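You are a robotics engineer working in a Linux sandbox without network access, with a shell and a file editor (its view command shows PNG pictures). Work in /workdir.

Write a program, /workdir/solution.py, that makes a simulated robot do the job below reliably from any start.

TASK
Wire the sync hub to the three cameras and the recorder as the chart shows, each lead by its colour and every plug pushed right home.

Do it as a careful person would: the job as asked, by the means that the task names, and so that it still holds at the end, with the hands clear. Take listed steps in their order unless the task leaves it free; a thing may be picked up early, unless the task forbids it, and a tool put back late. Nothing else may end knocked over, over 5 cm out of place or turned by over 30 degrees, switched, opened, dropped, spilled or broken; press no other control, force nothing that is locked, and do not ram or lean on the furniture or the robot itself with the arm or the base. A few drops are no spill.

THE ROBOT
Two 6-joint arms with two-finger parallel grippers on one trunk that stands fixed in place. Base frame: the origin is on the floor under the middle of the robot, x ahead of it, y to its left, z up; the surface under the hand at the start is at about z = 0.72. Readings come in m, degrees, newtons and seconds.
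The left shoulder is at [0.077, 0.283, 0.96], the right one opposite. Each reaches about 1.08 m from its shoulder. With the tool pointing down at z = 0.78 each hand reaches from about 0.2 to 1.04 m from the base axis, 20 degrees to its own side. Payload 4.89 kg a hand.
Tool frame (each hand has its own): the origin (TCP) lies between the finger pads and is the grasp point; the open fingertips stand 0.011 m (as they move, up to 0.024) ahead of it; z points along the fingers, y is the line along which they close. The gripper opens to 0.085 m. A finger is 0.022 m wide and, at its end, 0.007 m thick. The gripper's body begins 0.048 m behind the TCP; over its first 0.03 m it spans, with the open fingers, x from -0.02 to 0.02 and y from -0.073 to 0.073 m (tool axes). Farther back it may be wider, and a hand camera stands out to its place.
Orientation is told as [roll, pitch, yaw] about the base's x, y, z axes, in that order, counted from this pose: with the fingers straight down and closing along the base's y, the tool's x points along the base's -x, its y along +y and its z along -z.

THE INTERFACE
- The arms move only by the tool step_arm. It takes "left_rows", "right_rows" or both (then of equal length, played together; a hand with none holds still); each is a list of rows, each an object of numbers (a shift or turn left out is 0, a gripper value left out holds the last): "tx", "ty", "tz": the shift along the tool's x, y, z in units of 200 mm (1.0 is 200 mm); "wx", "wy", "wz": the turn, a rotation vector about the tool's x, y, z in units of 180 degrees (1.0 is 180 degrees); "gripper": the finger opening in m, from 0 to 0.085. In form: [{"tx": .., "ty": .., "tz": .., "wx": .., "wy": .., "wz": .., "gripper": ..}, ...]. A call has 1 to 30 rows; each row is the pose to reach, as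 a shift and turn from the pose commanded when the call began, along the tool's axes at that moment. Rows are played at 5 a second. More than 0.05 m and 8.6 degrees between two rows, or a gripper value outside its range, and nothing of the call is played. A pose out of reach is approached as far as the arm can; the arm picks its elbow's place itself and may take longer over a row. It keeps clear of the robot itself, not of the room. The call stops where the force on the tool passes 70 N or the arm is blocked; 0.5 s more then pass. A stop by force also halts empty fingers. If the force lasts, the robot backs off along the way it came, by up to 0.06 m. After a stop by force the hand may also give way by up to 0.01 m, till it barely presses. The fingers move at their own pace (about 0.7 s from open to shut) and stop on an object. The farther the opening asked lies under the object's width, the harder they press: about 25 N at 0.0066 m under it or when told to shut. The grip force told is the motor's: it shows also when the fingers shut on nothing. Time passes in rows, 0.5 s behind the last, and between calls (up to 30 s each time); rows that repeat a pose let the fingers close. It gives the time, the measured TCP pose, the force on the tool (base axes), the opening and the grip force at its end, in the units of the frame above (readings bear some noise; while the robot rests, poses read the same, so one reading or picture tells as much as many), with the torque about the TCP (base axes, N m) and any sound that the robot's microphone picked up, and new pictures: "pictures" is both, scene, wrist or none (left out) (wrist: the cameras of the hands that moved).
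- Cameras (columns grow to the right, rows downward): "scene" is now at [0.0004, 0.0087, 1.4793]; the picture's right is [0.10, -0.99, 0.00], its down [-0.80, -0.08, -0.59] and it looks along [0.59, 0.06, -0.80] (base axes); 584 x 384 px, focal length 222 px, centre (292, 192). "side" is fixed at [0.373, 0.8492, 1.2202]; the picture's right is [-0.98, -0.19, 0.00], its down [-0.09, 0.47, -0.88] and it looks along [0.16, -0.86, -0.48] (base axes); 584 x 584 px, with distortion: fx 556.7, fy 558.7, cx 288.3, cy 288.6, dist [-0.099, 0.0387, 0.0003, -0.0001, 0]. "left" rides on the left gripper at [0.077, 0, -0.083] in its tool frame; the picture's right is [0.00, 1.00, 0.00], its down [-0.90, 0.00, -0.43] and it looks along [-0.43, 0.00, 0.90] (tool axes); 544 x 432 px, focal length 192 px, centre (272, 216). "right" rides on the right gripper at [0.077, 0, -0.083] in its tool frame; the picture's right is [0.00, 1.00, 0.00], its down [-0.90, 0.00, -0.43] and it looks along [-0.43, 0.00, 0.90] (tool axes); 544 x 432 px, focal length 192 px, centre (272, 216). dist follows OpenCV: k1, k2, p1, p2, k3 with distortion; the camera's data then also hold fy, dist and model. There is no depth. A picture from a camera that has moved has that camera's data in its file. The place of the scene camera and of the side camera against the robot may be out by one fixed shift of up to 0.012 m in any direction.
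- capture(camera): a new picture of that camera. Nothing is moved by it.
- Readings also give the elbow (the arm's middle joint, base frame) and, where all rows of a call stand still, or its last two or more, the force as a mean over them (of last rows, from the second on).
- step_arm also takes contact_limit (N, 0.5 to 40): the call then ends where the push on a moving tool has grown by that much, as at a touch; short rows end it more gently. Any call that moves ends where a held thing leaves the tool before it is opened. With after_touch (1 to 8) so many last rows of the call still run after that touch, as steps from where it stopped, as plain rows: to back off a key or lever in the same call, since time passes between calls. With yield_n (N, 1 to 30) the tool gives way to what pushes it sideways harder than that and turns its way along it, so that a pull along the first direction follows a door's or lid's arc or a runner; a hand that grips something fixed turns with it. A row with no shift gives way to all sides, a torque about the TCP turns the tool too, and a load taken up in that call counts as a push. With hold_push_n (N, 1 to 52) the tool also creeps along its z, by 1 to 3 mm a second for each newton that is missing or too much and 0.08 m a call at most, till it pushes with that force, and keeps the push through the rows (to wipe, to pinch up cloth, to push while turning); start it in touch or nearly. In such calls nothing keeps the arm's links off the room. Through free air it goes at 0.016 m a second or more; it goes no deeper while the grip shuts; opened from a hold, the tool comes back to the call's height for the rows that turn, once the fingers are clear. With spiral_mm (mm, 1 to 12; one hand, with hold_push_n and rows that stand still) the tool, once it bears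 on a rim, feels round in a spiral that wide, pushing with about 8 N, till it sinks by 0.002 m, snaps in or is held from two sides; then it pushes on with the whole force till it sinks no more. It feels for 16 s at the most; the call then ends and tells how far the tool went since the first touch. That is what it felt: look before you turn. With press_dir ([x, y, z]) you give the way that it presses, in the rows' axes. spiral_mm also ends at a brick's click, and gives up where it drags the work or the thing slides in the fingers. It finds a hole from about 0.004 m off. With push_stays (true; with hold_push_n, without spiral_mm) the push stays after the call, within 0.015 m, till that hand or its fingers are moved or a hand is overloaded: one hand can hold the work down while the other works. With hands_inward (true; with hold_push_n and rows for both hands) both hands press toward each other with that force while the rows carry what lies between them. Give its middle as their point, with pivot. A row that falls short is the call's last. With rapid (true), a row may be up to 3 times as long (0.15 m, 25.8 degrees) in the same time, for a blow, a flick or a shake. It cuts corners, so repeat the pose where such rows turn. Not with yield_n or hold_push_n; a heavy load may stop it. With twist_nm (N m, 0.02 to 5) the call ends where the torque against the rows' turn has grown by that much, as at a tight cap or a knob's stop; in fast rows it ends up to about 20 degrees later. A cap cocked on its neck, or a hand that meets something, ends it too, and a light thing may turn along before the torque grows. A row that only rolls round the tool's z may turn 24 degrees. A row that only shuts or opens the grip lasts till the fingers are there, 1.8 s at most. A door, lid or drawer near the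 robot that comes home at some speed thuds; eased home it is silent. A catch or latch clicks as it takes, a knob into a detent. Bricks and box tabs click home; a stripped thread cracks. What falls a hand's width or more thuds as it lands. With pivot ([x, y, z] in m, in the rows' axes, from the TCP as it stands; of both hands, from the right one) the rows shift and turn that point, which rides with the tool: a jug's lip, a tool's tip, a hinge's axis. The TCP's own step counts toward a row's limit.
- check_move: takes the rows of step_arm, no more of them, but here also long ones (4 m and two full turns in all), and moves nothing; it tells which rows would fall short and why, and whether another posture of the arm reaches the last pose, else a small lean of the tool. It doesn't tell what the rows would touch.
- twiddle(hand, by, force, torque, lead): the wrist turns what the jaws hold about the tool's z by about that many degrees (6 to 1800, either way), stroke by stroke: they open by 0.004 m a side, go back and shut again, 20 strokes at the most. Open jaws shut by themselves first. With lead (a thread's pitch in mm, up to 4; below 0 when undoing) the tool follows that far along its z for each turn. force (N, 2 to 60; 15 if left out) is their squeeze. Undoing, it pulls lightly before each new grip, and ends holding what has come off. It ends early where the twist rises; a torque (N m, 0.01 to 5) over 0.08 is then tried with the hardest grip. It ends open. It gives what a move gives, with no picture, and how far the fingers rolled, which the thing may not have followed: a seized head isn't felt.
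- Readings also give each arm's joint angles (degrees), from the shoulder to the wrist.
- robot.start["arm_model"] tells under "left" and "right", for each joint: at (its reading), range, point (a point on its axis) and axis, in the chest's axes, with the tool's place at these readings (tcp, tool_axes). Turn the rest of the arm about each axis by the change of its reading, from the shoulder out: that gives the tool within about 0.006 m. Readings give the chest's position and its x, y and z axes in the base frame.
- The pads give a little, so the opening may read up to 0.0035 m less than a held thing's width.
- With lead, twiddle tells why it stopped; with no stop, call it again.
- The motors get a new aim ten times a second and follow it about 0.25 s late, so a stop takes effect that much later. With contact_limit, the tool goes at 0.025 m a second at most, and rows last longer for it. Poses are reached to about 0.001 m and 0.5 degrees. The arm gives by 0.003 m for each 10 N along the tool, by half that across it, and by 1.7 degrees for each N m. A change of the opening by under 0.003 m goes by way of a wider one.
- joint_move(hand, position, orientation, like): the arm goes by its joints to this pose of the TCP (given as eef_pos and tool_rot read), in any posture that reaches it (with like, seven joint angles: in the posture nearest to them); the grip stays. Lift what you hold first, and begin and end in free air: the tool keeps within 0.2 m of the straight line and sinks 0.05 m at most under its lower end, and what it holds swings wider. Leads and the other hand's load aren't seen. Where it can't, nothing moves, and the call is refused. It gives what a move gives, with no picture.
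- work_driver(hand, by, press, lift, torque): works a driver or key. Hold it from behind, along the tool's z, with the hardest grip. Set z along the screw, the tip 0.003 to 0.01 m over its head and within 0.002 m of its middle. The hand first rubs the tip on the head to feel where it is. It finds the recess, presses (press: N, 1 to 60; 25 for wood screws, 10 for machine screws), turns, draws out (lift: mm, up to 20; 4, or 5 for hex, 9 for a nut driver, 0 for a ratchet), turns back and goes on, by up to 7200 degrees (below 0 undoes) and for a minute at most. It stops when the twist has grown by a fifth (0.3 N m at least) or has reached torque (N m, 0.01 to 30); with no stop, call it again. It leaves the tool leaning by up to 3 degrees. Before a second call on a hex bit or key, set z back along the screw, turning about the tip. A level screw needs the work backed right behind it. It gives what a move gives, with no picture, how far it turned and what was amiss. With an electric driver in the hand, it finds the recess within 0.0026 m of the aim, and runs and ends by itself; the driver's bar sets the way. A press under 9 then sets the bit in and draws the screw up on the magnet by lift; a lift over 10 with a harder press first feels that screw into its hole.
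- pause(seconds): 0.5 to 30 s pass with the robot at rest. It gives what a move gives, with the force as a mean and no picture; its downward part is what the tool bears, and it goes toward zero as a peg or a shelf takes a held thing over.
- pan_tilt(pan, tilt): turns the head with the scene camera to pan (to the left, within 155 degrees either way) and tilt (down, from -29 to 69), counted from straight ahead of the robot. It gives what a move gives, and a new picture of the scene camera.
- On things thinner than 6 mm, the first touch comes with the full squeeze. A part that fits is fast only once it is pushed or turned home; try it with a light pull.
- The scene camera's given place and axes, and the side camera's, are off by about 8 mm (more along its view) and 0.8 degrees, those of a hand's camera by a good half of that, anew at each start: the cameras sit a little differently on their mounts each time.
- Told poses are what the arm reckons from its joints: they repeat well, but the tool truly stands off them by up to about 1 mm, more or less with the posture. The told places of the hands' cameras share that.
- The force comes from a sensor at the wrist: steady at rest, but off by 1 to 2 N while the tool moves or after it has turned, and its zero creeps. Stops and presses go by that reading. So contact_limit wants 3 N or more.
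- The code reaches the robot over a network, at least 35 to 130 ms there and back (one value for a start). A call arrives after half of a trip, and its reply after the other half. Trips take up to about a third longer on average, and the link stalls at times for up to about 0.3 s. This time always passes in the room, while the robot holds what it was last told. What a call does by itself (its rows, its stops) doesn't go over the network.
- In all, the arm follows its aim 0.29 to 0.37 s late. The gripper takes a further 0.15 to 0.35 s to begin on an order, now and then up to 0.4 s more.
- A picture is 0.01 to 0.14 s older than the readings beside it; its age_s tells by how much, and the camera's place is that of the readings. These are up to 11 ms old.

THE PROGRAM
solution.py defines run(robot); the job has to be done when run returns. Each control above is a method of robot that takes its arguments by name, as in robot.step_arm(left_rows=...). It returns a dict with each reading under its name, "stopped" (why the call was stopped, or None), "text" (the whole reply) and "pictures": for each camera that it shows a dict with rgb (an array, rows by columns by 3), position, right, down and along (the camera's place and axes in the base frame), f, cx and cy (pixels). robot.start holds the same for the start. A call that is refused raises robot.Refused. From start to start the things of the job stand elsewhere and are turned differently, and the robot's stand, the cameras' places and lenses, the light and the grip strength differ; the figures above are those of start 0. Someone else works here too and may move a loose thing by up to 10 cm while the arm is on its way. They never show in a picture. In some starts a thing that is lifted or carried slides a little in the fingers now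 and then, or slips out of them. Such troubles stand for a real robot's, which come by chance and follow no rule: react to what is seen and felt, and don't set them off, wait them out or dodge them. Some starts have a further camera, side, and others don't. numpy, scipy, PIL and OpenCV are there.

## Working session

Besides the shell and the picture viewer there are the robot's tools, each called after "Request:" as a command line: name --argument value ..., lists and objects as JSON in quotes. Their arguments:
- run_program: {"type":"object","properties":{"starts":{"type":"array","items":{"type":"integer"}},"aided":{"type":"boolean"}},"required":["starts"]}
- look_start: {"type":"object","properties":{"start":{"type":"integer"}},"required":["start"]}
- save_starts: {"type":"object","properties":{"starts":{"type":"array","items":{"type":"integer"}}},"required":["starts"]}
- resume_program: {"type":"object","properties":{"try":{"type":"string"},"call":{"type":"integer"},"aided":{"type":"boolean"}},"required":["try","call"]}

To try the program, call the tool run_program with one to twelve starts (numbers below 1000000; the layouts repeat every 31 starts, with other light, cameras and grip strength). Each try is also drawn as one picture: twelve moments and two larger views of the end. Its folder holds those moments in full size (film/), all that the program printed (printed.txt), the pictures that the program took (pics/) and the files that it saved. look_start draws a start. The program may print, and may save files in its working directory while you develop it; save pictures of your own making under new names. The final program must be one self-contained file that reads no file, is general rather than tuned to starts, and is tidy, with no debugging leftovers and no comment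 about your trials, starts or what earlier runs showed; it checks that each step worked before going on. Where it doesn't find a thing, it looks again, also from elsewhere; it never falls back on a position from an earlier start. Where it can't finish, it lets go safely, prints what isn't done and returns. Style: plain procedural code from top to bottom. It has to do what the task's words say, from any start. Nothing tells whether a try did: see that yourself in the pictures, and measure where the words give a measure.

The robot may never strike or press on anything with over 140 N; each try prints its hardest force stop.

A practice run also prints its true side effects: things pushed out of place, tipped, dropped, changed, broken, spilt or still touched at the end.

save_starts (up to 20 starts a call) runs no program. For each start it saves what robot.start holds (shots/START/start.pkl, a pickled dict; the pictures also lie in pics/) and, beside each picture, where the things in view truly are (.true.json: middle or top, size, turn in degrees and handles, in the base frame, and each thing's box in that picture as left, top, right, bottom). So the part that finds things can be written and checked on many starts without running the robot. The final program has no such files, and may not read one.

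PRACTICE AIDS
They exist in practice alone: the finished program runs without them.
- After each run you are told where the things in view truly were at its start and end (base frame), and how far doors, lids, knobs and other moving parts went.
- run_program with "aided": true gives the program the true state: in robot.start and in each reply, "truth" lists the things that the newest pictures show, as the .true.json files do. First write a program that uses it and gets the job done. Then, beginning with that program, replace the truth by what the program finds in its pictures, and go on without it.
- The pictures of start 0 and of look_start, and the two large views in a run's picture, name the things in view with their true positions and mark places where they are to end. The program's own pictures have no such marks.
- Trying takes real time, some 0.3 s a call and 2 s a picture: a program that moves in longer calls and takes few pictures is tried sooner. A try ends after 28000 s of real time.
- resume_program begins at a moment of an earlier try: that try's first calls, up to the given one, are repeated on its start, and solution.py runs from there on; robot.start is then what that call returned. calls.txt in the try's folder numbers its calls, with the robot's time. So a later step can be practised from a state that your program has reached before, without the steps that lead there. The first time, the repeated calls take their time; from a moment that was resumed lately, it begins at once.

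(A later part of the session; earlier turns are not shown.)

```bash
cd /workdir && cat build.sh && wc -l src/*.py
```

```text
#!/bin/bash
cd /workdir
case $1 in
truth) cat src/p1_base.py src/p2_row.py src/p3_truth.py src/p4_job.py $2 src/dev.py > solution.py;;
dev) cat src/p1_base.py src/p2_row.py src/p3_plugs.py src/p4_job.py $2 src/dev.py > solution.py;;
final) cat src/p1_base.py src/p2_row.py src/p3_plugs.py src/p4_job.py | grep -v '#dev$' > solution.py;;
esac
python3 -m py_compile solution.py && wc -l solution.py
   55 src/dev.py
   22 src/e1.py
   40 src/e2.py
   34 src/e3.py
   42 src/e4.py
   15 src/e_common.py
   51 src/exp_base.py
  168 src/p1_base.py
  227 src/p2_row.py
  139 src/p3_plugs.py
   20 src/p3_truth.py
  418 src/p4_job.py
  124 src/proto.py
   12 src/x.py
    9 src/x_force.py
   12 src/x_tilt.py
   27 src/xjob.py
 1415 total
```

```bash
cd /workdir && cat src/p4_job.py
```

```text
# ---------------------------------------------------------------- handling plugs
# The hand's pitch when a held plug lies flat, and when it stands upright.
FLAT, UPRIGHT = 55.0, -35.0
# A held plug in the tool frame: the ways of its pin and of its top face, and its centre.
PIN_WAY = np.array([np.cos(np.radians(FLAT)), 0.0, np.sin(np.radians(FLAT))])
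TOP_WAY = np.array([np.sin(np.radians(FLAT)), 0.0, -np.cos(np.radians(FLAT))])
HOLD = np.array([-FINGER_HALF_WIDTH, 0.0, TIP]) + 0.004 * TOP_WAY + 0.003 * PIN_WAY
# The same for a plug that is pinched between its two ends.
PINCH_PITCH, PINCH = -30.0, np.array([-0.004, 0.0, TIP + 0.004])
# How far a free plug may be taken from the socket that holds its lead's other end.
TETHER = 0.40
# The height of a held plug at which the rest of its lead hangs clear of the bench.
HANG_Z = BENCH_Z + 0.45
# A plug comes down this far in front of its socket, so that it catches no loop under its face.
RUN_UP = 0.04


def park_stance(job, hand):
    return stance(from_row(job['row'], -0.28, 0.55 * SIDE[hand], 1.05), job['row']['yaw'], 0)


def grasp_stance(plug):
    return stance(plug['centre'], wrap(plug['angle'] + 180), FLAT, HOLD)


def pinch_stance(job, plug):
    yaw = (plug['angle'] - job['row']['yaw']) % 180 - 90 + job['row']['yaw']
    return stance(plug['centre'], yaw, PINCH_PITCH, PINCH)


def upright_stance(job, back, left, z, yaw, hold=HOLD):
    """The stance that holds a plug, pin down, at a place in row coordinates."""
    return stance(from_row(job['row'], back, left, z), job['row']['yaw'] + yaw, UPRIGHT, hold)


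def seated_stance(job, socket, yaw, hold=HOLD):
    return upright_stance(job, 0.0, SOCKETS[socket][1], TOP_Z + HALF_LENGTH, yaw, hold)


def better_hand(goal):
    return max(SIDE, key=lambda hand: reach_margin(hand, goal))


def holding(job, hand):
    return job['read'][hand + '_grip_width'] > 0.012


def carry(job, hand, *goals, step=0.03):
    return move(job, hand, *goals, step=step) and holding(job, hand)


def cramped(job, plug):
    """Whether the devices are in the way of the leaning hand."""
    goal = grasp_stance(plug)
    outline = np.array([[0, side * y, z] for side in (1, -1) for y, z in ((0.028, 0.024), (0.06, -0.04), (0.05, -0.2))])
    back, left, _ = to_row(job['row'], goal[:3] + outline @ tool_axes(*goal[3:]).T).T
    return np.any((back > [-0.047, -0.037, 0.0] * 2) & (left > -0.34) & (left < 0.31))


def crowding(job, plug):
    """The share of the fingers' room round a plug that other leads take up."""
    along, across = abs((job['others'] - plug['centre']) @ np.c_[heading(plug['angle']), heading(plug['angle'] + 90)]).T
    return np.sum((along < 0.022) & (across < 0.025)) * SURVEY_CELL ** 2 / (0.044 * 0.05)


def failures(job, plug):
    return sum(np.linalg.norm(place - plug['centre']) < 0.015 for place in job['failed'])


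def insertion_yaws(socket, wide):
    """The hand's yaws that suit a socket, the best first; a plug held across its width needs a quarter turn."""
    if wide:
        return [90.0 if socket == 'recorder data' else -90.0]
    if 'hub' in socket or 'data' in socket:
        return [0.0]
    inward = -np.sign(SOCKETS[socket][1])
    return [30 * inward, 0.0, -20 * inward]


def choose(job, plugs, sockets):
    """The plug, socket, hand and yaw that make the easiest next step."""
    options = []
    for plug, socket, hand in itertools.product(plugs, sockets, SIDE):
        for rank, yaw in enumerate(insertion_yaws(socket, plug['colour'] == 'white')):
            start, end = grasp_stance(plug), shifted(seated_stance(job, socket, yaw), 0.08 * UP)
            margins = np.array([reach_margin(hand, start), reach_margin(hand, end)])
            cost = np.maximum(0.02 - margins, 0) @ [100, 1000] - np.minimum(margins, 0.15).sum()
            cost += 0.3 * np.linalg.norm((end - start)[:3]) + 0.1 * rank + 0.5 * ('hub' in socket)
            cost += cramped(job, plug) + 3 * crowding(job, plug) + 0.8 * failures(job, plug)
            options.append((cost, plug, socket, hand, yaw))
    return min(options, key=lambda option: option[0])[1:]


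def clear_place(job, plug):
    """A place near a plug with room to grip it, even if its stiff cable turns it back as it lies now."""
    back, left, z = to_row(job['row'], plug['centre'])
    anchors = [SOCKETS[socket][1] for socket in CHART[plug['colour']] if socket in job['plugged']]
    options = []
    for to_back, to_left in itertools.product(np.arange(-0.39, -0.11, 0.01), left + np.arange(-0.06, 0.061, 0.02)):
        moved = dict(plug, centre=from_row(job['row'], to_back, to_left, z))
        cost = np.hypot(to_back - back + 0.04, to_left - left) + 5 * max(abs(to_left) - 0.33, 0)
        cost += 2 * crowding(job, moved)
        cost += cramped(job, dict(plug, centre=from_row(job['row'], to_back + 0.03, to_left, z)))
        cost += sum(9 * max(np.hypot(to_back, to_left - anchor) - TETHER, 0) for anchor in anchors)
        options.append((cost, moved['centre']))
    return min(options, key=lambda option: option[0])[1]


def pinch_out(job, hand, plug):
    """Pinches an awkward plug between its ends, from the front, and moves it to a clear place."""
    goal = pinch_stance(job, plug)
    away = -heading(goal[3])
    over = shifted(goal, -0.03 * tool_axes(*goal[3:])[:, 2])
    target = stance(clear_place(job, plug) + 0.002 * UP, job['row']['yaw'], PINCH_PITCH, PINCH)
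    if move(job, hand, shifted(over, 0.03 * UP), over, grip=0.04):
        move(job, hand, goal, step=0.005, contact_limit=5)
        if set_grip(job, hand, 0.02) > 0.025:
            log('  pinch', job['read'][hand + '_grip_width'], to_row(job['row'], target[:3])[:2].round(2))  #dev
            carry(job, hand, shifted(goal, 0.004 * UP + 0.01 * away), shifted(goal, 0.025 * UP + 0.02 * away),
                  shifted(target, 0.025 * UP), target, step=0.012)
        set_grip(job, hand, 0.04)
    here = present_stance(job, hand)
    move(job, hand, shifted(here, 0.1 * UP - 0.03 * heading(here[3])))


def grasp(job, hand, plug):
    """Grips a lying plug by its sides. Gives the plug with its place in the hand, or None."""
    if not move(job, hand, shifted(grasp_stance(plug), 0.04 * UP)):
        return None
    seen = plug_from_close(job, plug, take_view(job, hand))
    log('  close', seen and [(1000 * (seen['centre'] - plug['centre'])[:2]).round().tolist(), round(wrap(seen['angle'] - plug['angle']))])  #dev
    if seen is None or abs(wrap(seen['angle'] - plug['angle'])) > 25:
        return None
    goal = grasp_stance(seen)
    move(job, hand, shifted(goal, 0.02 * UP), grip=WIDTH[plug['colour']] + 0.01)
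    move(job, hand, goal, step=0.006, contact_limit=6)
    place, axes = tool_pose(job, hand)
    hold = axes.T @ (seen['centre'] - place) * [1, 0, 1]
    if np.linalg.norm(hold - HOLD) < 0.005:
        width = set_grip(job, hand, 0)
        on_edge = plug['colour'] != 'white' and 0.0195 < width < 0.0225  # A round pin fits any way round.
        if on_edge or 0.012 < width < WIDTH[plug['colour']] + 0.0015:
            return dict(seen, hold=hold + 0.003 * on_edge * TOP_WAY, wide=width > 0.017 and not on_edge)
    log('  NOGRIP', (1000 * (hold - HOLD)).round(), job['read'][hand + '_grip_width'])  #dev
    set_grip(job, hand, 0.03)
    return None


def lay_out(job, hand, socket, yaw):
    """Lifts a whole lead by the held plug and, on the way to the socket, lays its far end on the front of the bench.

    While the lead hangs, it goes back and forth once to shed any cable that rests on its lower plug.
    """
    side = -1 if any(socket == ends[0] for ends in CHART.values()) else 1
    arc = [upright_stance(job, -0.42 * out, SOCKETS[socket][1] + 0.1 * side * out, z, yaw + (90 * side - yaw) * out)
           for out, z in ((1.0, HANG_Z), (0.95, 1.135), (0.8, 1.11), (0.55, 1.06), (0.25, 0.95), (0.1, 0.86))]
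    here = present_stance(job, hand)
    back, left, _ = to_row(job['row'], 0.7 * here[:3] + 0.3 * arc[0][:3] + 0.14 * heading(here[3]))
    hanging = stance(from_row(job['row'], min(back, -0.25), left, HANG_Z), here[3], UPRIGHT, HOLD)
    if not carry(job, hand, shifted(here, 0.06 * UP + 0.02 * heading(here[3])), hanging):
        return False
    peek(job, 'lifted')  #dev
    if not carry(job, hand, shifted(hanging, 0.1 * heading(job['row']['yaw']) + 0.02 * UP), arc[0], step=0.018):
        return False
    peek(job, 'hanging')  #dev
    return carry(job, hand, *arc[1:], step=0.025)


def raise_loop(job, hand, socket):
    """Carries a lead's second plug high and tipped back, so that the loop comes to lean behind the devices."""
    arc = [stance(from_row(job['row'], back, SOCKETS[socket][1], z), job['row']['yaw'], UPRIGHT + lean, HOLD)
           for back, z, lean in ((-0.2, 0.95, 0), (-RUN_UP, 0.97, 20), (-RUN_UP, 0.83, 20))]
    here = present_stance(job, hand)
    return carry(job, hand, shifted(here, 0.06 * UP + 0.03 * heading(here[3])), *arc)


def push_down(job, hand, rock=0.0, **options):
    """Pushes the held plug straight down, pitching it about its pin by so many degrees."""
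    rows = [make_row(np.zeros(3), [0.0, rock * share, 0.0]) for share in (0.3, 0.65, 1, 1, 1)]
    if rock:
        options['pivot'] = (HOLD + (HALF_LENGTH + 0.006) * PIN_WAY).tolist()
    play(job, {hand: rows}, hold_push_n=20, press_dir=(-UP @ tool_pose(job, hand)[1]).tolist(), **options)


def cable_by(job, hand, socket):
    """Whether a cable shows on the plain top round a socket, to either side of the pin that is held over it."""
    view, yaw = take_view(job, hand), present_stance(job, hand)[3]
    across = np.linspace(0.005, 0.01, 6)
    grid = (from_row(job['row'], 0.0, SOCKETS[socket][1], TOP_Z + 0.002)
            + np.linspace(-0.006, 0.01, 17)[:, None, None] * heading(yaw)
            + np.r_[-across, across][:, None] * heading(yaw + 90))
    patch = cv2.remap(cv2.blur(view['rgb'], (3, 3)), project(view, grid).astype(np.float32), None, cv2.INTER_LINEAR)
    top = np.median(patch, axis=(0, 1))
    oddness = (abs(patch - top).max(axis=2) + np.ptp(patch - top, axis=2)) / (top.max() + 15)
    job['odd'] = np.percentile(oddness, 95)  #dev
    return np.percentile(oddness, 95) > 0.6


def clear_socket(job, hand, socket, touching):
    """While a cable lies by a socket, feels for the top with the pin and circles just over it to sweep it clear."""
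    over, yaw = present_stance(job, hand), job['row']['yaw']
    for angles in (np.arange(180, 631, 30), np.arange(0, -451, -30)):
        if not cable_by(job, hand, socket):
            return
        log('  SWEEP', socket, job['odd'])  #dev
        circle = [shifted(touching, 0.022 * np.cos(angle) * heading(yaw) + 0.016 * np.sin(angle) * heading(yaw + 90))
                  for angle in np.radians(angles)]
        move(job, hand, shifted(circle[0], 0.011 * UP))
        move(job, hand, shifted(circle[0], -0.004 * UP), step=0.002, contact_limit=4)
        lift = (present_stance(job, hand)[2] - touching[2] + 0.0025) * UP
        move(job, hand, *[shifted(place, lift) for place in circle], step=0.008, contact_limit=12)
        move(job, hand, shifted(present_stance(job, hand), 0.01 * UP), over, step=0.012)


def feel_tip(job, hand, socket, tip):
    """Where the held pin's tip truly is in the tool frame, from touching the top by its socket at two pitches."""
    spot, yaw = from_row(job['row'], -0.014, SOCKETS[socket][1] + 0.008, TOP_Z), present_stance(job, hand)[3]
    ups, heights = [], []
    for pitch in (UPRIGHT + 5, UPRIGHT - 20):
        over = stance(spot + 0.014 * UP, yaw, pitch, tip)
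        move(job, hand, over)
        move(job, hand, shifted(over, -0.028 * UP), step=0.0015, contact_limit=4)
        place, axes = tool_pose(job, hand)
        ups.append(UP @ axes)
        heights.append(TOP_Z - place[2])
        move(job, hand, shifted(present_stance(job, hand), 0.014 * UP))
    return np.linalg.solve([*ups, [0, 1, 0]], [*heights, 0])


def snap_in(job, hand, touching):
    """Feels the pin into the socket under it and pushes. If there is no snap, it draws back and gives False."""
    snaps = job['heard'].count('snap')
    move(job, hand, shifted(touching, -0.008 * UP), step=0.003, contact_limit=4)
    push_down(job, hand, spiral_mm=5)
    log('  RESULT x x x', 'snap' if job['heard'].count('snap') > snaps else 'NOSNAP', 1000 * (present_stance(job, hand) - touching)[:3])  #dev
    if job['heard'].count('snap') == snaps:
        move(job, hand, shifted(present_stance(job, hand), 0.035 * UP), step=0.01)
        return False
    push_down(job, hand)
    return True


def insert(job, hand, plug, socket, yaw):
    """Puts a held plug into its socket. If it has slid or tilted in the fingers, it is felt for and aimed anew."""
    mouth, yaw = from_row(job['row'], 0.0, SOCKETS[socket][1], TOP_Z), job['row']['yaw'] + yaw
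    tip = plug['hold'] + (HALF_LENGTH + PIN_LENGTH[plug['colour']]) * PIN_WAY
    touching = stance(mouth, yaw, UPRIGHT, tip)
    over = shifted(touching, 0.011 * UP)
    if not carry(job, hand, shifted(over, -RUN_UP * heading(job['row']['yaw'])), over, step=0.012):
        return False
    clear_socket(job, hand, socket, touching)
    held(job, hand, plug); peek(job, 'over')  #dev
    for _ in range(2):
        if snap_in(job, hand, touching):
            return True
        held(job, hand, plug)  #dev
        tip = feel_tip(job, hand, socket, tip)
        tilt = bearing((tip - plug['hold']) @ np.c_[PIN_WAY, TOP_WAY])
        log('  FELT', (1000 * (tip - plug['hold']) @ np.c_[PIN_WAY, TOP_WAY]).round(1), round(tilt))  #dev
        touching = stance(mouth, yaw, UPRIGHT - np.clip(tilt, -15, 25), tip)
        if abs(tilt) > 40 or not carry(job, hand, shifted(touching, 0.011 * UP), step=0.012):
            return False
        held(job, hand, plug)  #dev
    return snap_in(job, hand, touching)


def way_out(job, seated):
    """The stances by which a hand leaves a seated plug: toward the front, and steeply so as to hook no loop."""
    away = -heading(seated[3])
    return [shifted(seated, 0.03 * away + 0.03 * UP),
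            shifted(seated, 0.06 * away - 0.05 * heading(job['row']['yaw']) + 0.13 * UP)]


def let_go(job, hand):
    set_grip(job, hand, 0.028)
    move(job, hand, *way_out(job, present_stance(job, hand)), step=0.02)


def grip_seated(job, socket):
    """Shuts the better placed hand where a socket's plug should be, and gives that hand."""
    goal = seated_stance(job, socket, job['plugged'][socket])
    hand = better_hand(goal)
    near, far = way_out(job, goal)
    move(job, OTHER[hand], park_stance(job, OTHER[hand]))
    if move(job, hand, far, near, grip=0.028):
        move(job, hand, goal, step=0.008, contact_limit=8)
    set_grip(job, hand, 0)
    return hand


def press_home(job, hand, socket):
    """Pushes a squarely gripped plug right home and lets go; empty fingers mean an empty socket."""
    if holding(job, hand):
        push_down(job, hand, rock=2)  # This makes up for the give of the wrist and the pads.
    else:
        log('  NOPLUG', socket)  #dev
        del job['plugged'][socket]
    let_go(job, hand)


def put_down(job, hand, plug):
    """Lays a held plug down near where it lay, coming in pin first so that its cable doesn't fold under it."""
    goal, here = grasp_stance(dict(plug, centre=clear_place(job, plug))), present_stance(job, hand)
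    back, left, _ = to_row(job['row'], goal[:3] + 0.2 * heading(goal[3]))
    behind = stance(from_row(job['row'], np.clip(back, -0.4, -0.14), left, 0.92), goal[3], 0, HOLD)
    way = [shifted(here, 0.02 * UP), np.r_[(here[:2] + behind[:2]) / 2, max(here[2], behind[2]), here[3:]], behind,
           shifted(goal, 0.07 * UP + 0.07 * heading(goal[3])), shifted(goal, 0.02 * UP)]
    if job['read'][hand + '_grip_width'] > 0.002 and move(job, hand, *way, step=0.025):
        move(job, hand, shifted(goal, 0.002 * UP), step=0.006, contact_limit=5)
    set_grip(job, hand, 0.03)
    move(job, hand, shifted(present_stance(job, hand), 0.1 * UP - 0.03 * heading(job['row']['yaw'])))


# ---------------------------------------------------------------- the job

def deliver(job, hand, plug, socket, yaw):
    """Takes a held plug into its socket and presses it home with a fresh grip, or else lays it down again."""
    second = any(end in job['plugged'] for end in CHART[plug['colour']])
    carried = raise_loop(job, hand, socket) if second else lay_out(job, hand, socket, yaw)
    if carried and insert(job, hand, plug, socket, yaw):
        job['plugged'][socket] = 0.0 if plug['wide'] else yaw
        seated = seated_stance(job, socket, yaw)
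        set_grip(job, hand, 0.028)
        move(job, hand, shifted(seated, 0.02 * UP))
        move(job, hand, seated, step=0.006, contact_limit=8)
        set_grip(job, hand, 0)
        press_home(job, hand, socket)
    else:
        put_down(job, hand, plug)


def plug_in(job, plugs, sockets):
    """One try at getting one of a lead's lying plugs into one of its free sockets."""
    plug, socket, hand, yaw = choose(job, plugs, sockets)
    awkward = cramped(job, plug) or failures(job, plug) % 2 or reach_margin(hand, grasp_stance(plug)) < 0
    if awkward:
        hand = better_hand(pinch_stance(job, plug))
    log('->', socket, hand, yaw, 'LR'[int(plug['centre'][1] < max(p['centre'][1] for p in plugs))])  #dev
    look = stance(plug['centre'] + 0.18 * UP, np.clip(grasp_stance(plug)[3], -110, 110), 25, CAMERA_PLACE)
    move_hands(job, {hand: [shifted(look, 0.1 * UP), look], OTHER[hand]: [park_stance(job, OTHER[hand])]}, {})
    seen = plug_from_close(job, plug, take_view(job, hand))
    if seen is None:
        log('  NOTSEEN')  #dev
        job['failed'].append(plug['centre'])
    elif awkward or cramped(job, seen):
        job['failed'].append(seen['centre'])
        pinch_out(job, hand, seen)
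    elif gripped := grasp(job, hand, seen):
        held(job, hand, gripped)  #dev
        yaws = insertion_yaws(socket, gripped['wide'])
        deliver(job, hand, gripped, socket, yaw if yaw in yaws else yaws[0])
    else:
        job['failed'].append(seen['centre'])
        move(job, hand, shifted(present_stance(job, hand), 0.1 * UP))


def lay_anew(job, colour):
    """Unplugs a half-wired lead and lays it out again, to bring its free plug within reach."""
    socket = next(end for end in CHART[colour] if end in job['plugged'])
    log('  ANEW', socket)  #dev
    hand = grip_seated(job, socket)
    yaw = job['plugged'].pop(socket)
    heard = job['heard']
    if holding(job, hand) and carry(job, hand, shifted(present_stance(job, hand), 0.04 * UP), step=0.004):
        job['heard'] = heard
        left = SOCKETS[socket][1]
        plug = {'colour': colour, 'centre': from_row(job['row'], -0.12, left, BENCH_Z + HALF_HEIGHT),
                'angle': job['row']['yaw'] + np.copysign(90, left), 'hold': HOLD, 'wide': False}
        deliver(job, hand, plug, socket, yaw)
    else:
        job['plugged'][socket] = yaw
        let_go(job, hand)
        press_home(job, grip_seated(job, socket), socket)


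def check_sockets(job):
    """If a plug was heard to come out, feels for every plug and pushes it home once more."""
    if 'pop' in job['heard']:
        job['heard'] = ''
        for socket in [socket for socket in SOCKETS if socket in job['plugged']]:
            log('  CHECK', socket)  #dev
            press_home(job, grip_seated(job, socket), socket)


def wire_lead(job, colour):
    """Works on a lead until both its plugs are in, or too many tries have failed."""
    fruitless = 0
    for _ in range(10):
        sockets = [socket for socket in CHART[colour] if socket not in job['plugged']]
        if not sockets:
            return
        plugs = survey(job, colour)
        peek(job, 'survey')  #dev
        log(colour, [(to_row(job['row'], p['centre'])[:2].round(2).tolist(), round(p['angle'])) for p in plugs])  #dev
        if len(sockets) == 1 and (not plugs or fruitless >= 4):
            lay_anew(job, colour)
            fruitless = 0
        elif plugs:
            plug_in(job, plugs[:len(sockets)], sockets)
            fruitless = 0 if any(socket in job['plugged'] for socket in sockets) else fruitless + 1
        else:
            return


def run(robot):
    job = {'robot': robot, 'read': robot.start, 'heard': '', 'mounts': {}, 'plugged': {}, 'failed': []}
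    if not (find_row(job) and calibrate_cameras(job) and find_sockets(job)):
        print('Not done: the sockets were not found, so no lead is plugged in.')
        return
    log('row', job['row'])  #dev
    for colour in 2 * list(CHART):
        wire_lead(job, colour)
        check_sockets(job)
    views_from(job, -0.22, (0.17, -0.17), 0.95, -45)  #dev
    move_hands(job, {hand: [park_stance(job, hand)] for hand in SIDE}, {})
    peek(job, 'end')  #dev
    missing = [socket for socket in SOCKETS if socket not in job['plugged']]
    print('Not plugged in: ' + ', '.join(missing) if missing else 'All five leads are plugged in.')
```

```bash
cd /workdir && cat src/p1_base.py && cat src/dev.py src/x_tilt.py src/x_force.py && cat tools/b2.sh
```

```text
"""Wires the sync hub to the three cameras and the recorder.

The leads lie flat and the sockets face up. Each plug is therefore gripped with the
hand leaning far over its lead, stood upright by pitching the hand the other way,
and pushed into its socket until it snaps.
"""
import itertools

import cv2
import numpy as np
from scipy import ndimage
from scipy.optimize import least_squares
from scipy.spatial.transform import Rotation

# The wiring chart: each lead's left and right socket. They are wired in this order: white needs
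# the most room for the hand, and black's loop may sag over the table camera's socket.
CHART = {
    'white': ('hub data', 'recorder data'),
    'green': ('wrist camera', 'hub Z'),
    'red': ('head camera', 'hub Y'),
    'yellow': ('hub X', 'table camera'),
    'black': ('hub power', 'recorder power'),
}

# The row of devices: each socket's kind and its place to the left of the hub's middle (m).
SOCKETS = {
    'head camera': ('jack', 0.260), 'wrist camera': ('jack', 0.170),
    'hub X': ('jack', 0.086), 'hub Y': ('jack', 0.043), 'hub Z': ('jack', 0.0),
    'hub data': ('slot', -0.043), 'hub power': ('barrel', -0.086),
    'table camera': ('jack', -0.167),
    'recorder data': ('slot', -0.247), 'recorder power': ('barrel', -0.293),
}
BENCH_Z = 0.72
TOP_Z = BENCH_Z + 0.042

# The plugs (m).
HALF_LENGTH = 0.015
HALF_HEIGHT = 0.0075
WIDTH = {'white': 0.019, 'black': 0.015, 'green': 0.015, 'yellow': 0.015, 'red': 0.015}
PIN_LENGTH = {'white': 0.009, 'black': 0.010, 'green': 0.014, 'yellow': 0.014, 'red': 0.014}

# The robot.
SIDE = {'left': 1, 'right': -1}
OTHER = {'left': 'right', 'right': 'left'}
FINGERS_DOWN = np.diag([-1.0, 1.0, -1.0])
OPEN = 0.085
TIP = 0.0243
FINGER_HALF_WIDTH = 0.011
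CAMERA_PLACE = np.array([0.077, 0.0, -0.0825])
CAMERA_AXES = np.array([[0.0, 1.0, 0.0], [-0.903, 0.0, -0.4297], [-0.4297, 0.0, 0.903]]).T
UP = np.array([0.0, 0.0, 1.0])


# ---------------------------------------------------------------- moving
# A stance is [x, y, z, yaw, pitch] of a tool, in m and degrees.

def tool_axes(yaw, pitch):
    return Rotation.from_euler('ZY', [yaw, pitch], degrees=True).as_matrix() @ FINGERS_DOWN


def stance(point, yaw, pitch, tool_point=(0.0, 0.0, 0.0)):
    """The stance that puts a point of the tool at a point of the room."""
    return np.r_[point - tool_axes(yaw, pitch) @ tool_point, yaw, pitch]


def shifted(base, shift):
    return base + np.r_[shift, 0.0, 0.0]


def wrap(angle):
    return (angle + 180.0) % 360.0 - 180.0


def heading(angle):
    return np.array([np.cos(np.radians(angle)), np.sin(np.radians(angle)), 0.0])


def bearing(vector):
    return np.degrees(np.arctan2(vector[1], vector[0]))


def tool_pose(job, hand):
    turn = Rotation.from_euler('xyz', job['read'][hand + '_tool_rot'], degrees=True)
    return np.array(job['read'][hand + '_eef_pos'], float), turn.as_matrix() @ FINGERS_DOWN


def present_stance(job, hand):
    _, pitch, yaw = job['read'][hand + '_tool_rot']
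    return np.r_[job['read'][hand + '_eef_pos'], yaw, pitch]


def reach_margin(hand, goal):
    """How far (m) the arm is from being stretched out or folded up; below 0 it can't get there."""
    along = tool_axes(*goal[3:])[:, 2]
    wrist = goal[:3] - 0.242 * along - [0.06, 0.42 * SIDE[hand], 0.96]
    radius = max(np.hypot(*wrist[:2]), 0.134)
    swing = bearing(wrist) + SIDE[hand] * np.degrees(np.arcsin(0.134 / radius))
    if abs(goal[3] - swing) > 155:
        return -1.0
    link = np.cross(heading(swing + 90), along)
    forearm_end = wrist + 0.1 * link / np.linalg.norm(link)
    span = np.hypot(forearm_end @ heading(swing), forearm_end[2])
    return min(0.805 - span, span - 0.18)


def path_through(start, goals, step):
    path = []
    for goal in goals:
        change = goal - start
        count = int(np.ceil(max(np.linalg.norm(change[:3]) / step, np.hypot(*change[3:]) / 7.5, 1)))
        path += [start + change * (i + 1) / count for i in range(count)]
        start = goal
    return path


def make_row(shift, turn=(0.0, 0.0, 0.0)):
    values = np.r_[np.asarray(shift) / 0.2, np.asarray(turn) / 180.0]
    return dict(zip(('tx', 'ty', 'tz', 'wx', 'wy', 'wz'), values.tolist()))


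def rows_along(job, hand, path, grip):
    """Rows that follow a path; they trail it a little where a step would be too long."""
    place, axes = tool_pose(job, hand)
    shift, turn = np.zeros(3), Rotation.identity()
    rows = []
    for goal in path:
        step = axes.T @ (goal[:3] - place) - shift
        shift = shift + step * min(1.0, 0.049 / (np.linalg.norm(step) + 1e-9))
        step = (turn.inv() * Rotation.from_matrix(axes.T @ tool_axes(*goal[3:]))).as_rotvec(degrees=True)
        turn = turn * Rotation.from_rotvec(step * min(1.0, 8.4 / (np.linalg.norm(step) + 1e-9)), degrees=True)
        rows.append(make_row(shift, turn.as_rotvec(degrees=True)))
        if grip is not None:
            rows[-1]['gripper'] = float(grip)
    return rows


def play(job, rows, **options):
    """Plays each hand's rows and notes the readings and sounds. False if the call was stopped or refused."""
    try:
        job['read'] = job['robot'].step_arm(**{hand + '_rows': r for hand, r in rows.items()}, **options)
    except job['robot'].Refused as refusal:
        print('A move was refused:', refusal)
        return False
    job['heard'] += ' ' + str(job['read'].get('heard') or '')
    return not job['read']['stopped']


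def move_hands(job, goals, grips, step=0.04, **options):
    """Takes each hand through its list of stances. False if the move was stopped."""
    paths = {hand: path_through(present_stance(job, hand), goals[hand], step) for hand in goals}
    count = max(map(len, paths.values()))
    for part in np.array_split(np.arange(count), int(np.ceil(count / 22))):
        rows = {hand: rows_along(job, hand, [path[min(i, len(path) - 1)] for i in part], grips.get(hand))
                for hand, path in paths.items()}
        if not play(job, rows, **options):
            return False
    return True


def move(job, hand, *goals, grip=None, **options):
    return move_hands(job, {hand: goals}, {hand: grip}, **options)


def set_grip(job, hand, opening):
    play(job, {hand: [{'gripper': float(opening)}]})
    return job['read'][hand + '_grip_width']




# ======== dev only
import pickle as _pickle, sys as _sys, time as _time, traceback as _tb
_V = []
_LOG = open('log.txt', 'w')
_N = [0]
def log(*a):
    print(*[np.round(x, 4).tolist() if isinstance(x, (np.ndarray, float)) else x for x in a], file=_LOG, flush=True)
def _who():
    f = _sys._getframe(2); n = []
    while f and f.f_code.co_name not in ('run', '_run'):
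        if f.f_code.co_name not in ('move', 'move_hands', 'w', '<listcomp>', '<dictcomp>'): n.append(f.f_code.co_name)
        f = f.f_back
    return '<'.join(n[:2])
_take_view, _play, _run = take_view, play, run
class _Robot:
    def __init__(s, r): s.r = r; s.truth = None
    def __getattr__(s, k):
        a = getattr(s.r, k)
        if k in ('start', 'Refused'): return a
        def call(**kw):
            _N[0] += 1
            r = a(**kw)
            if k == 'capture': s.truth = r.get('truth')
            return r
        return call
def take_view(job, camera):
    v = _take_view(job, camera)
    v['truth'] = job['robot'].truth; v['n'] = len(_V)
    _V.append(dict({k: x for k, x in v.items() if k != 'rgb'}, tag=_who(), call=_N[0], row=job.get('row'), now=job.get('now'), plugged=dict(job.get('plugged', {})),
                   read={k: x for k, x in job['read'].items() if k not in ('pictures', 'arm_model', 'text', 'truth')}))
    log('  #%d view %d' % (_N[0], len(_V) - 1), camera, _V[-1]['tag'])
    return v
def play(job, rows, **o):
    ok = _play(job, rows, **o); r = job['read']
    log('  #%d t%.0f %s' % (_N[0], r['time'], _who()), *['%s %s %s F%s w%.1f' % (h[0], (np.array(r[h + '_eef_pos']) * 1000).round(1).tolist(), r[h + '_tool_rot'], r[h + '_contact_force'], r[h + '_grip_width'] * 1000) for h in rows],
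        'HEARD ' + str(r['heard']) if r.get('heard') else '', 'STOP ' + r['stopped'][11:90] if r['stopped'] else '')
    return ok
def run(robot):
    t = _time.process_time()
    try:
        _run(_Robot(robot))
    except Exception:
        log(_tb.format_exc()); raise
    finally:
        _pickle.dump(_V, open('views.pkl', 'wb')); log('cpu', _time.process_time() - t)
def peek(job, tag='', camera='side'):
    take_view(job, camera if camera in job['robot'].start['pictures'] else 'scene'); _V[-1]['tag'] = tag
def held(job, hand, plug):
    v = take_view(job, hand); p, R = tool_pose(job, hand); colour = plug['colour']
    for t in v['truth'] or []:
        if t['name'] == colour + ' plug' and np.linalg.norm(t['centre'] - p) < 0.06:
            q = R.T @ (t['centre'] - p) - plug['hold']
            log('  in hand: pin %.1f y %.1f top %.1f' % (q @ PIN_WAY * 1000 - (PIN_LENGTH[colour] - 0.010) * 500, q[1] * 1000, q @ TOP_WAY * 1000), t['yaw'], t['tilt'])

_grasp, _gs = grasp, grasp_stance
_rng = np.random.default_rng(int(_time0 := __import__('time').time() * 1000) % 1000)
def grasp(job, hand, plug):
    global grasp_stance
    th = float(_rng.choice([8, 11, 14, 18, 24, -10]))
    log('  FORCED', th)
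    grasp_stance = lambda p: stance(p['centre'], wrap(p['angle'] + 180), FLAT - th, HOLD)
    try:
        return _grasp(job, hand, plug)
    finally:
        grasp_stance = _gs

_insert = insert
_seen = set()
def insert(job, hand, plug, socket, yaw):
    if socket not in _seen:
        _seen.add(socket)
        log('  FORCED')
        plug = dict(plug, hold=plug['hold'] - 0.011 * TOP_WAY)
    return _insert(job, hand, plug, socket, yaw)
python3 /workdir/tools/brief.py "$@" | sed -E -e 's/\|close \[\[[^]]*\], [-0-9]*\] //' -e 's/\.0\b//g' -e 's/ camera//' -e 's/ \[\(\[.*\)\] ->//' -e 's/\|h ([-0-9.]+) [-0-9.]+ ([-0-9.]+) [-0-9]+ ([0-9]+)/(\1 \2 t\3)/g' -e 's/FORCED/F/' -e 's/\|//g' -e 's/, /,/g' -e 's/NOSNAP /NO/g' -e 's/FELT //g'
```

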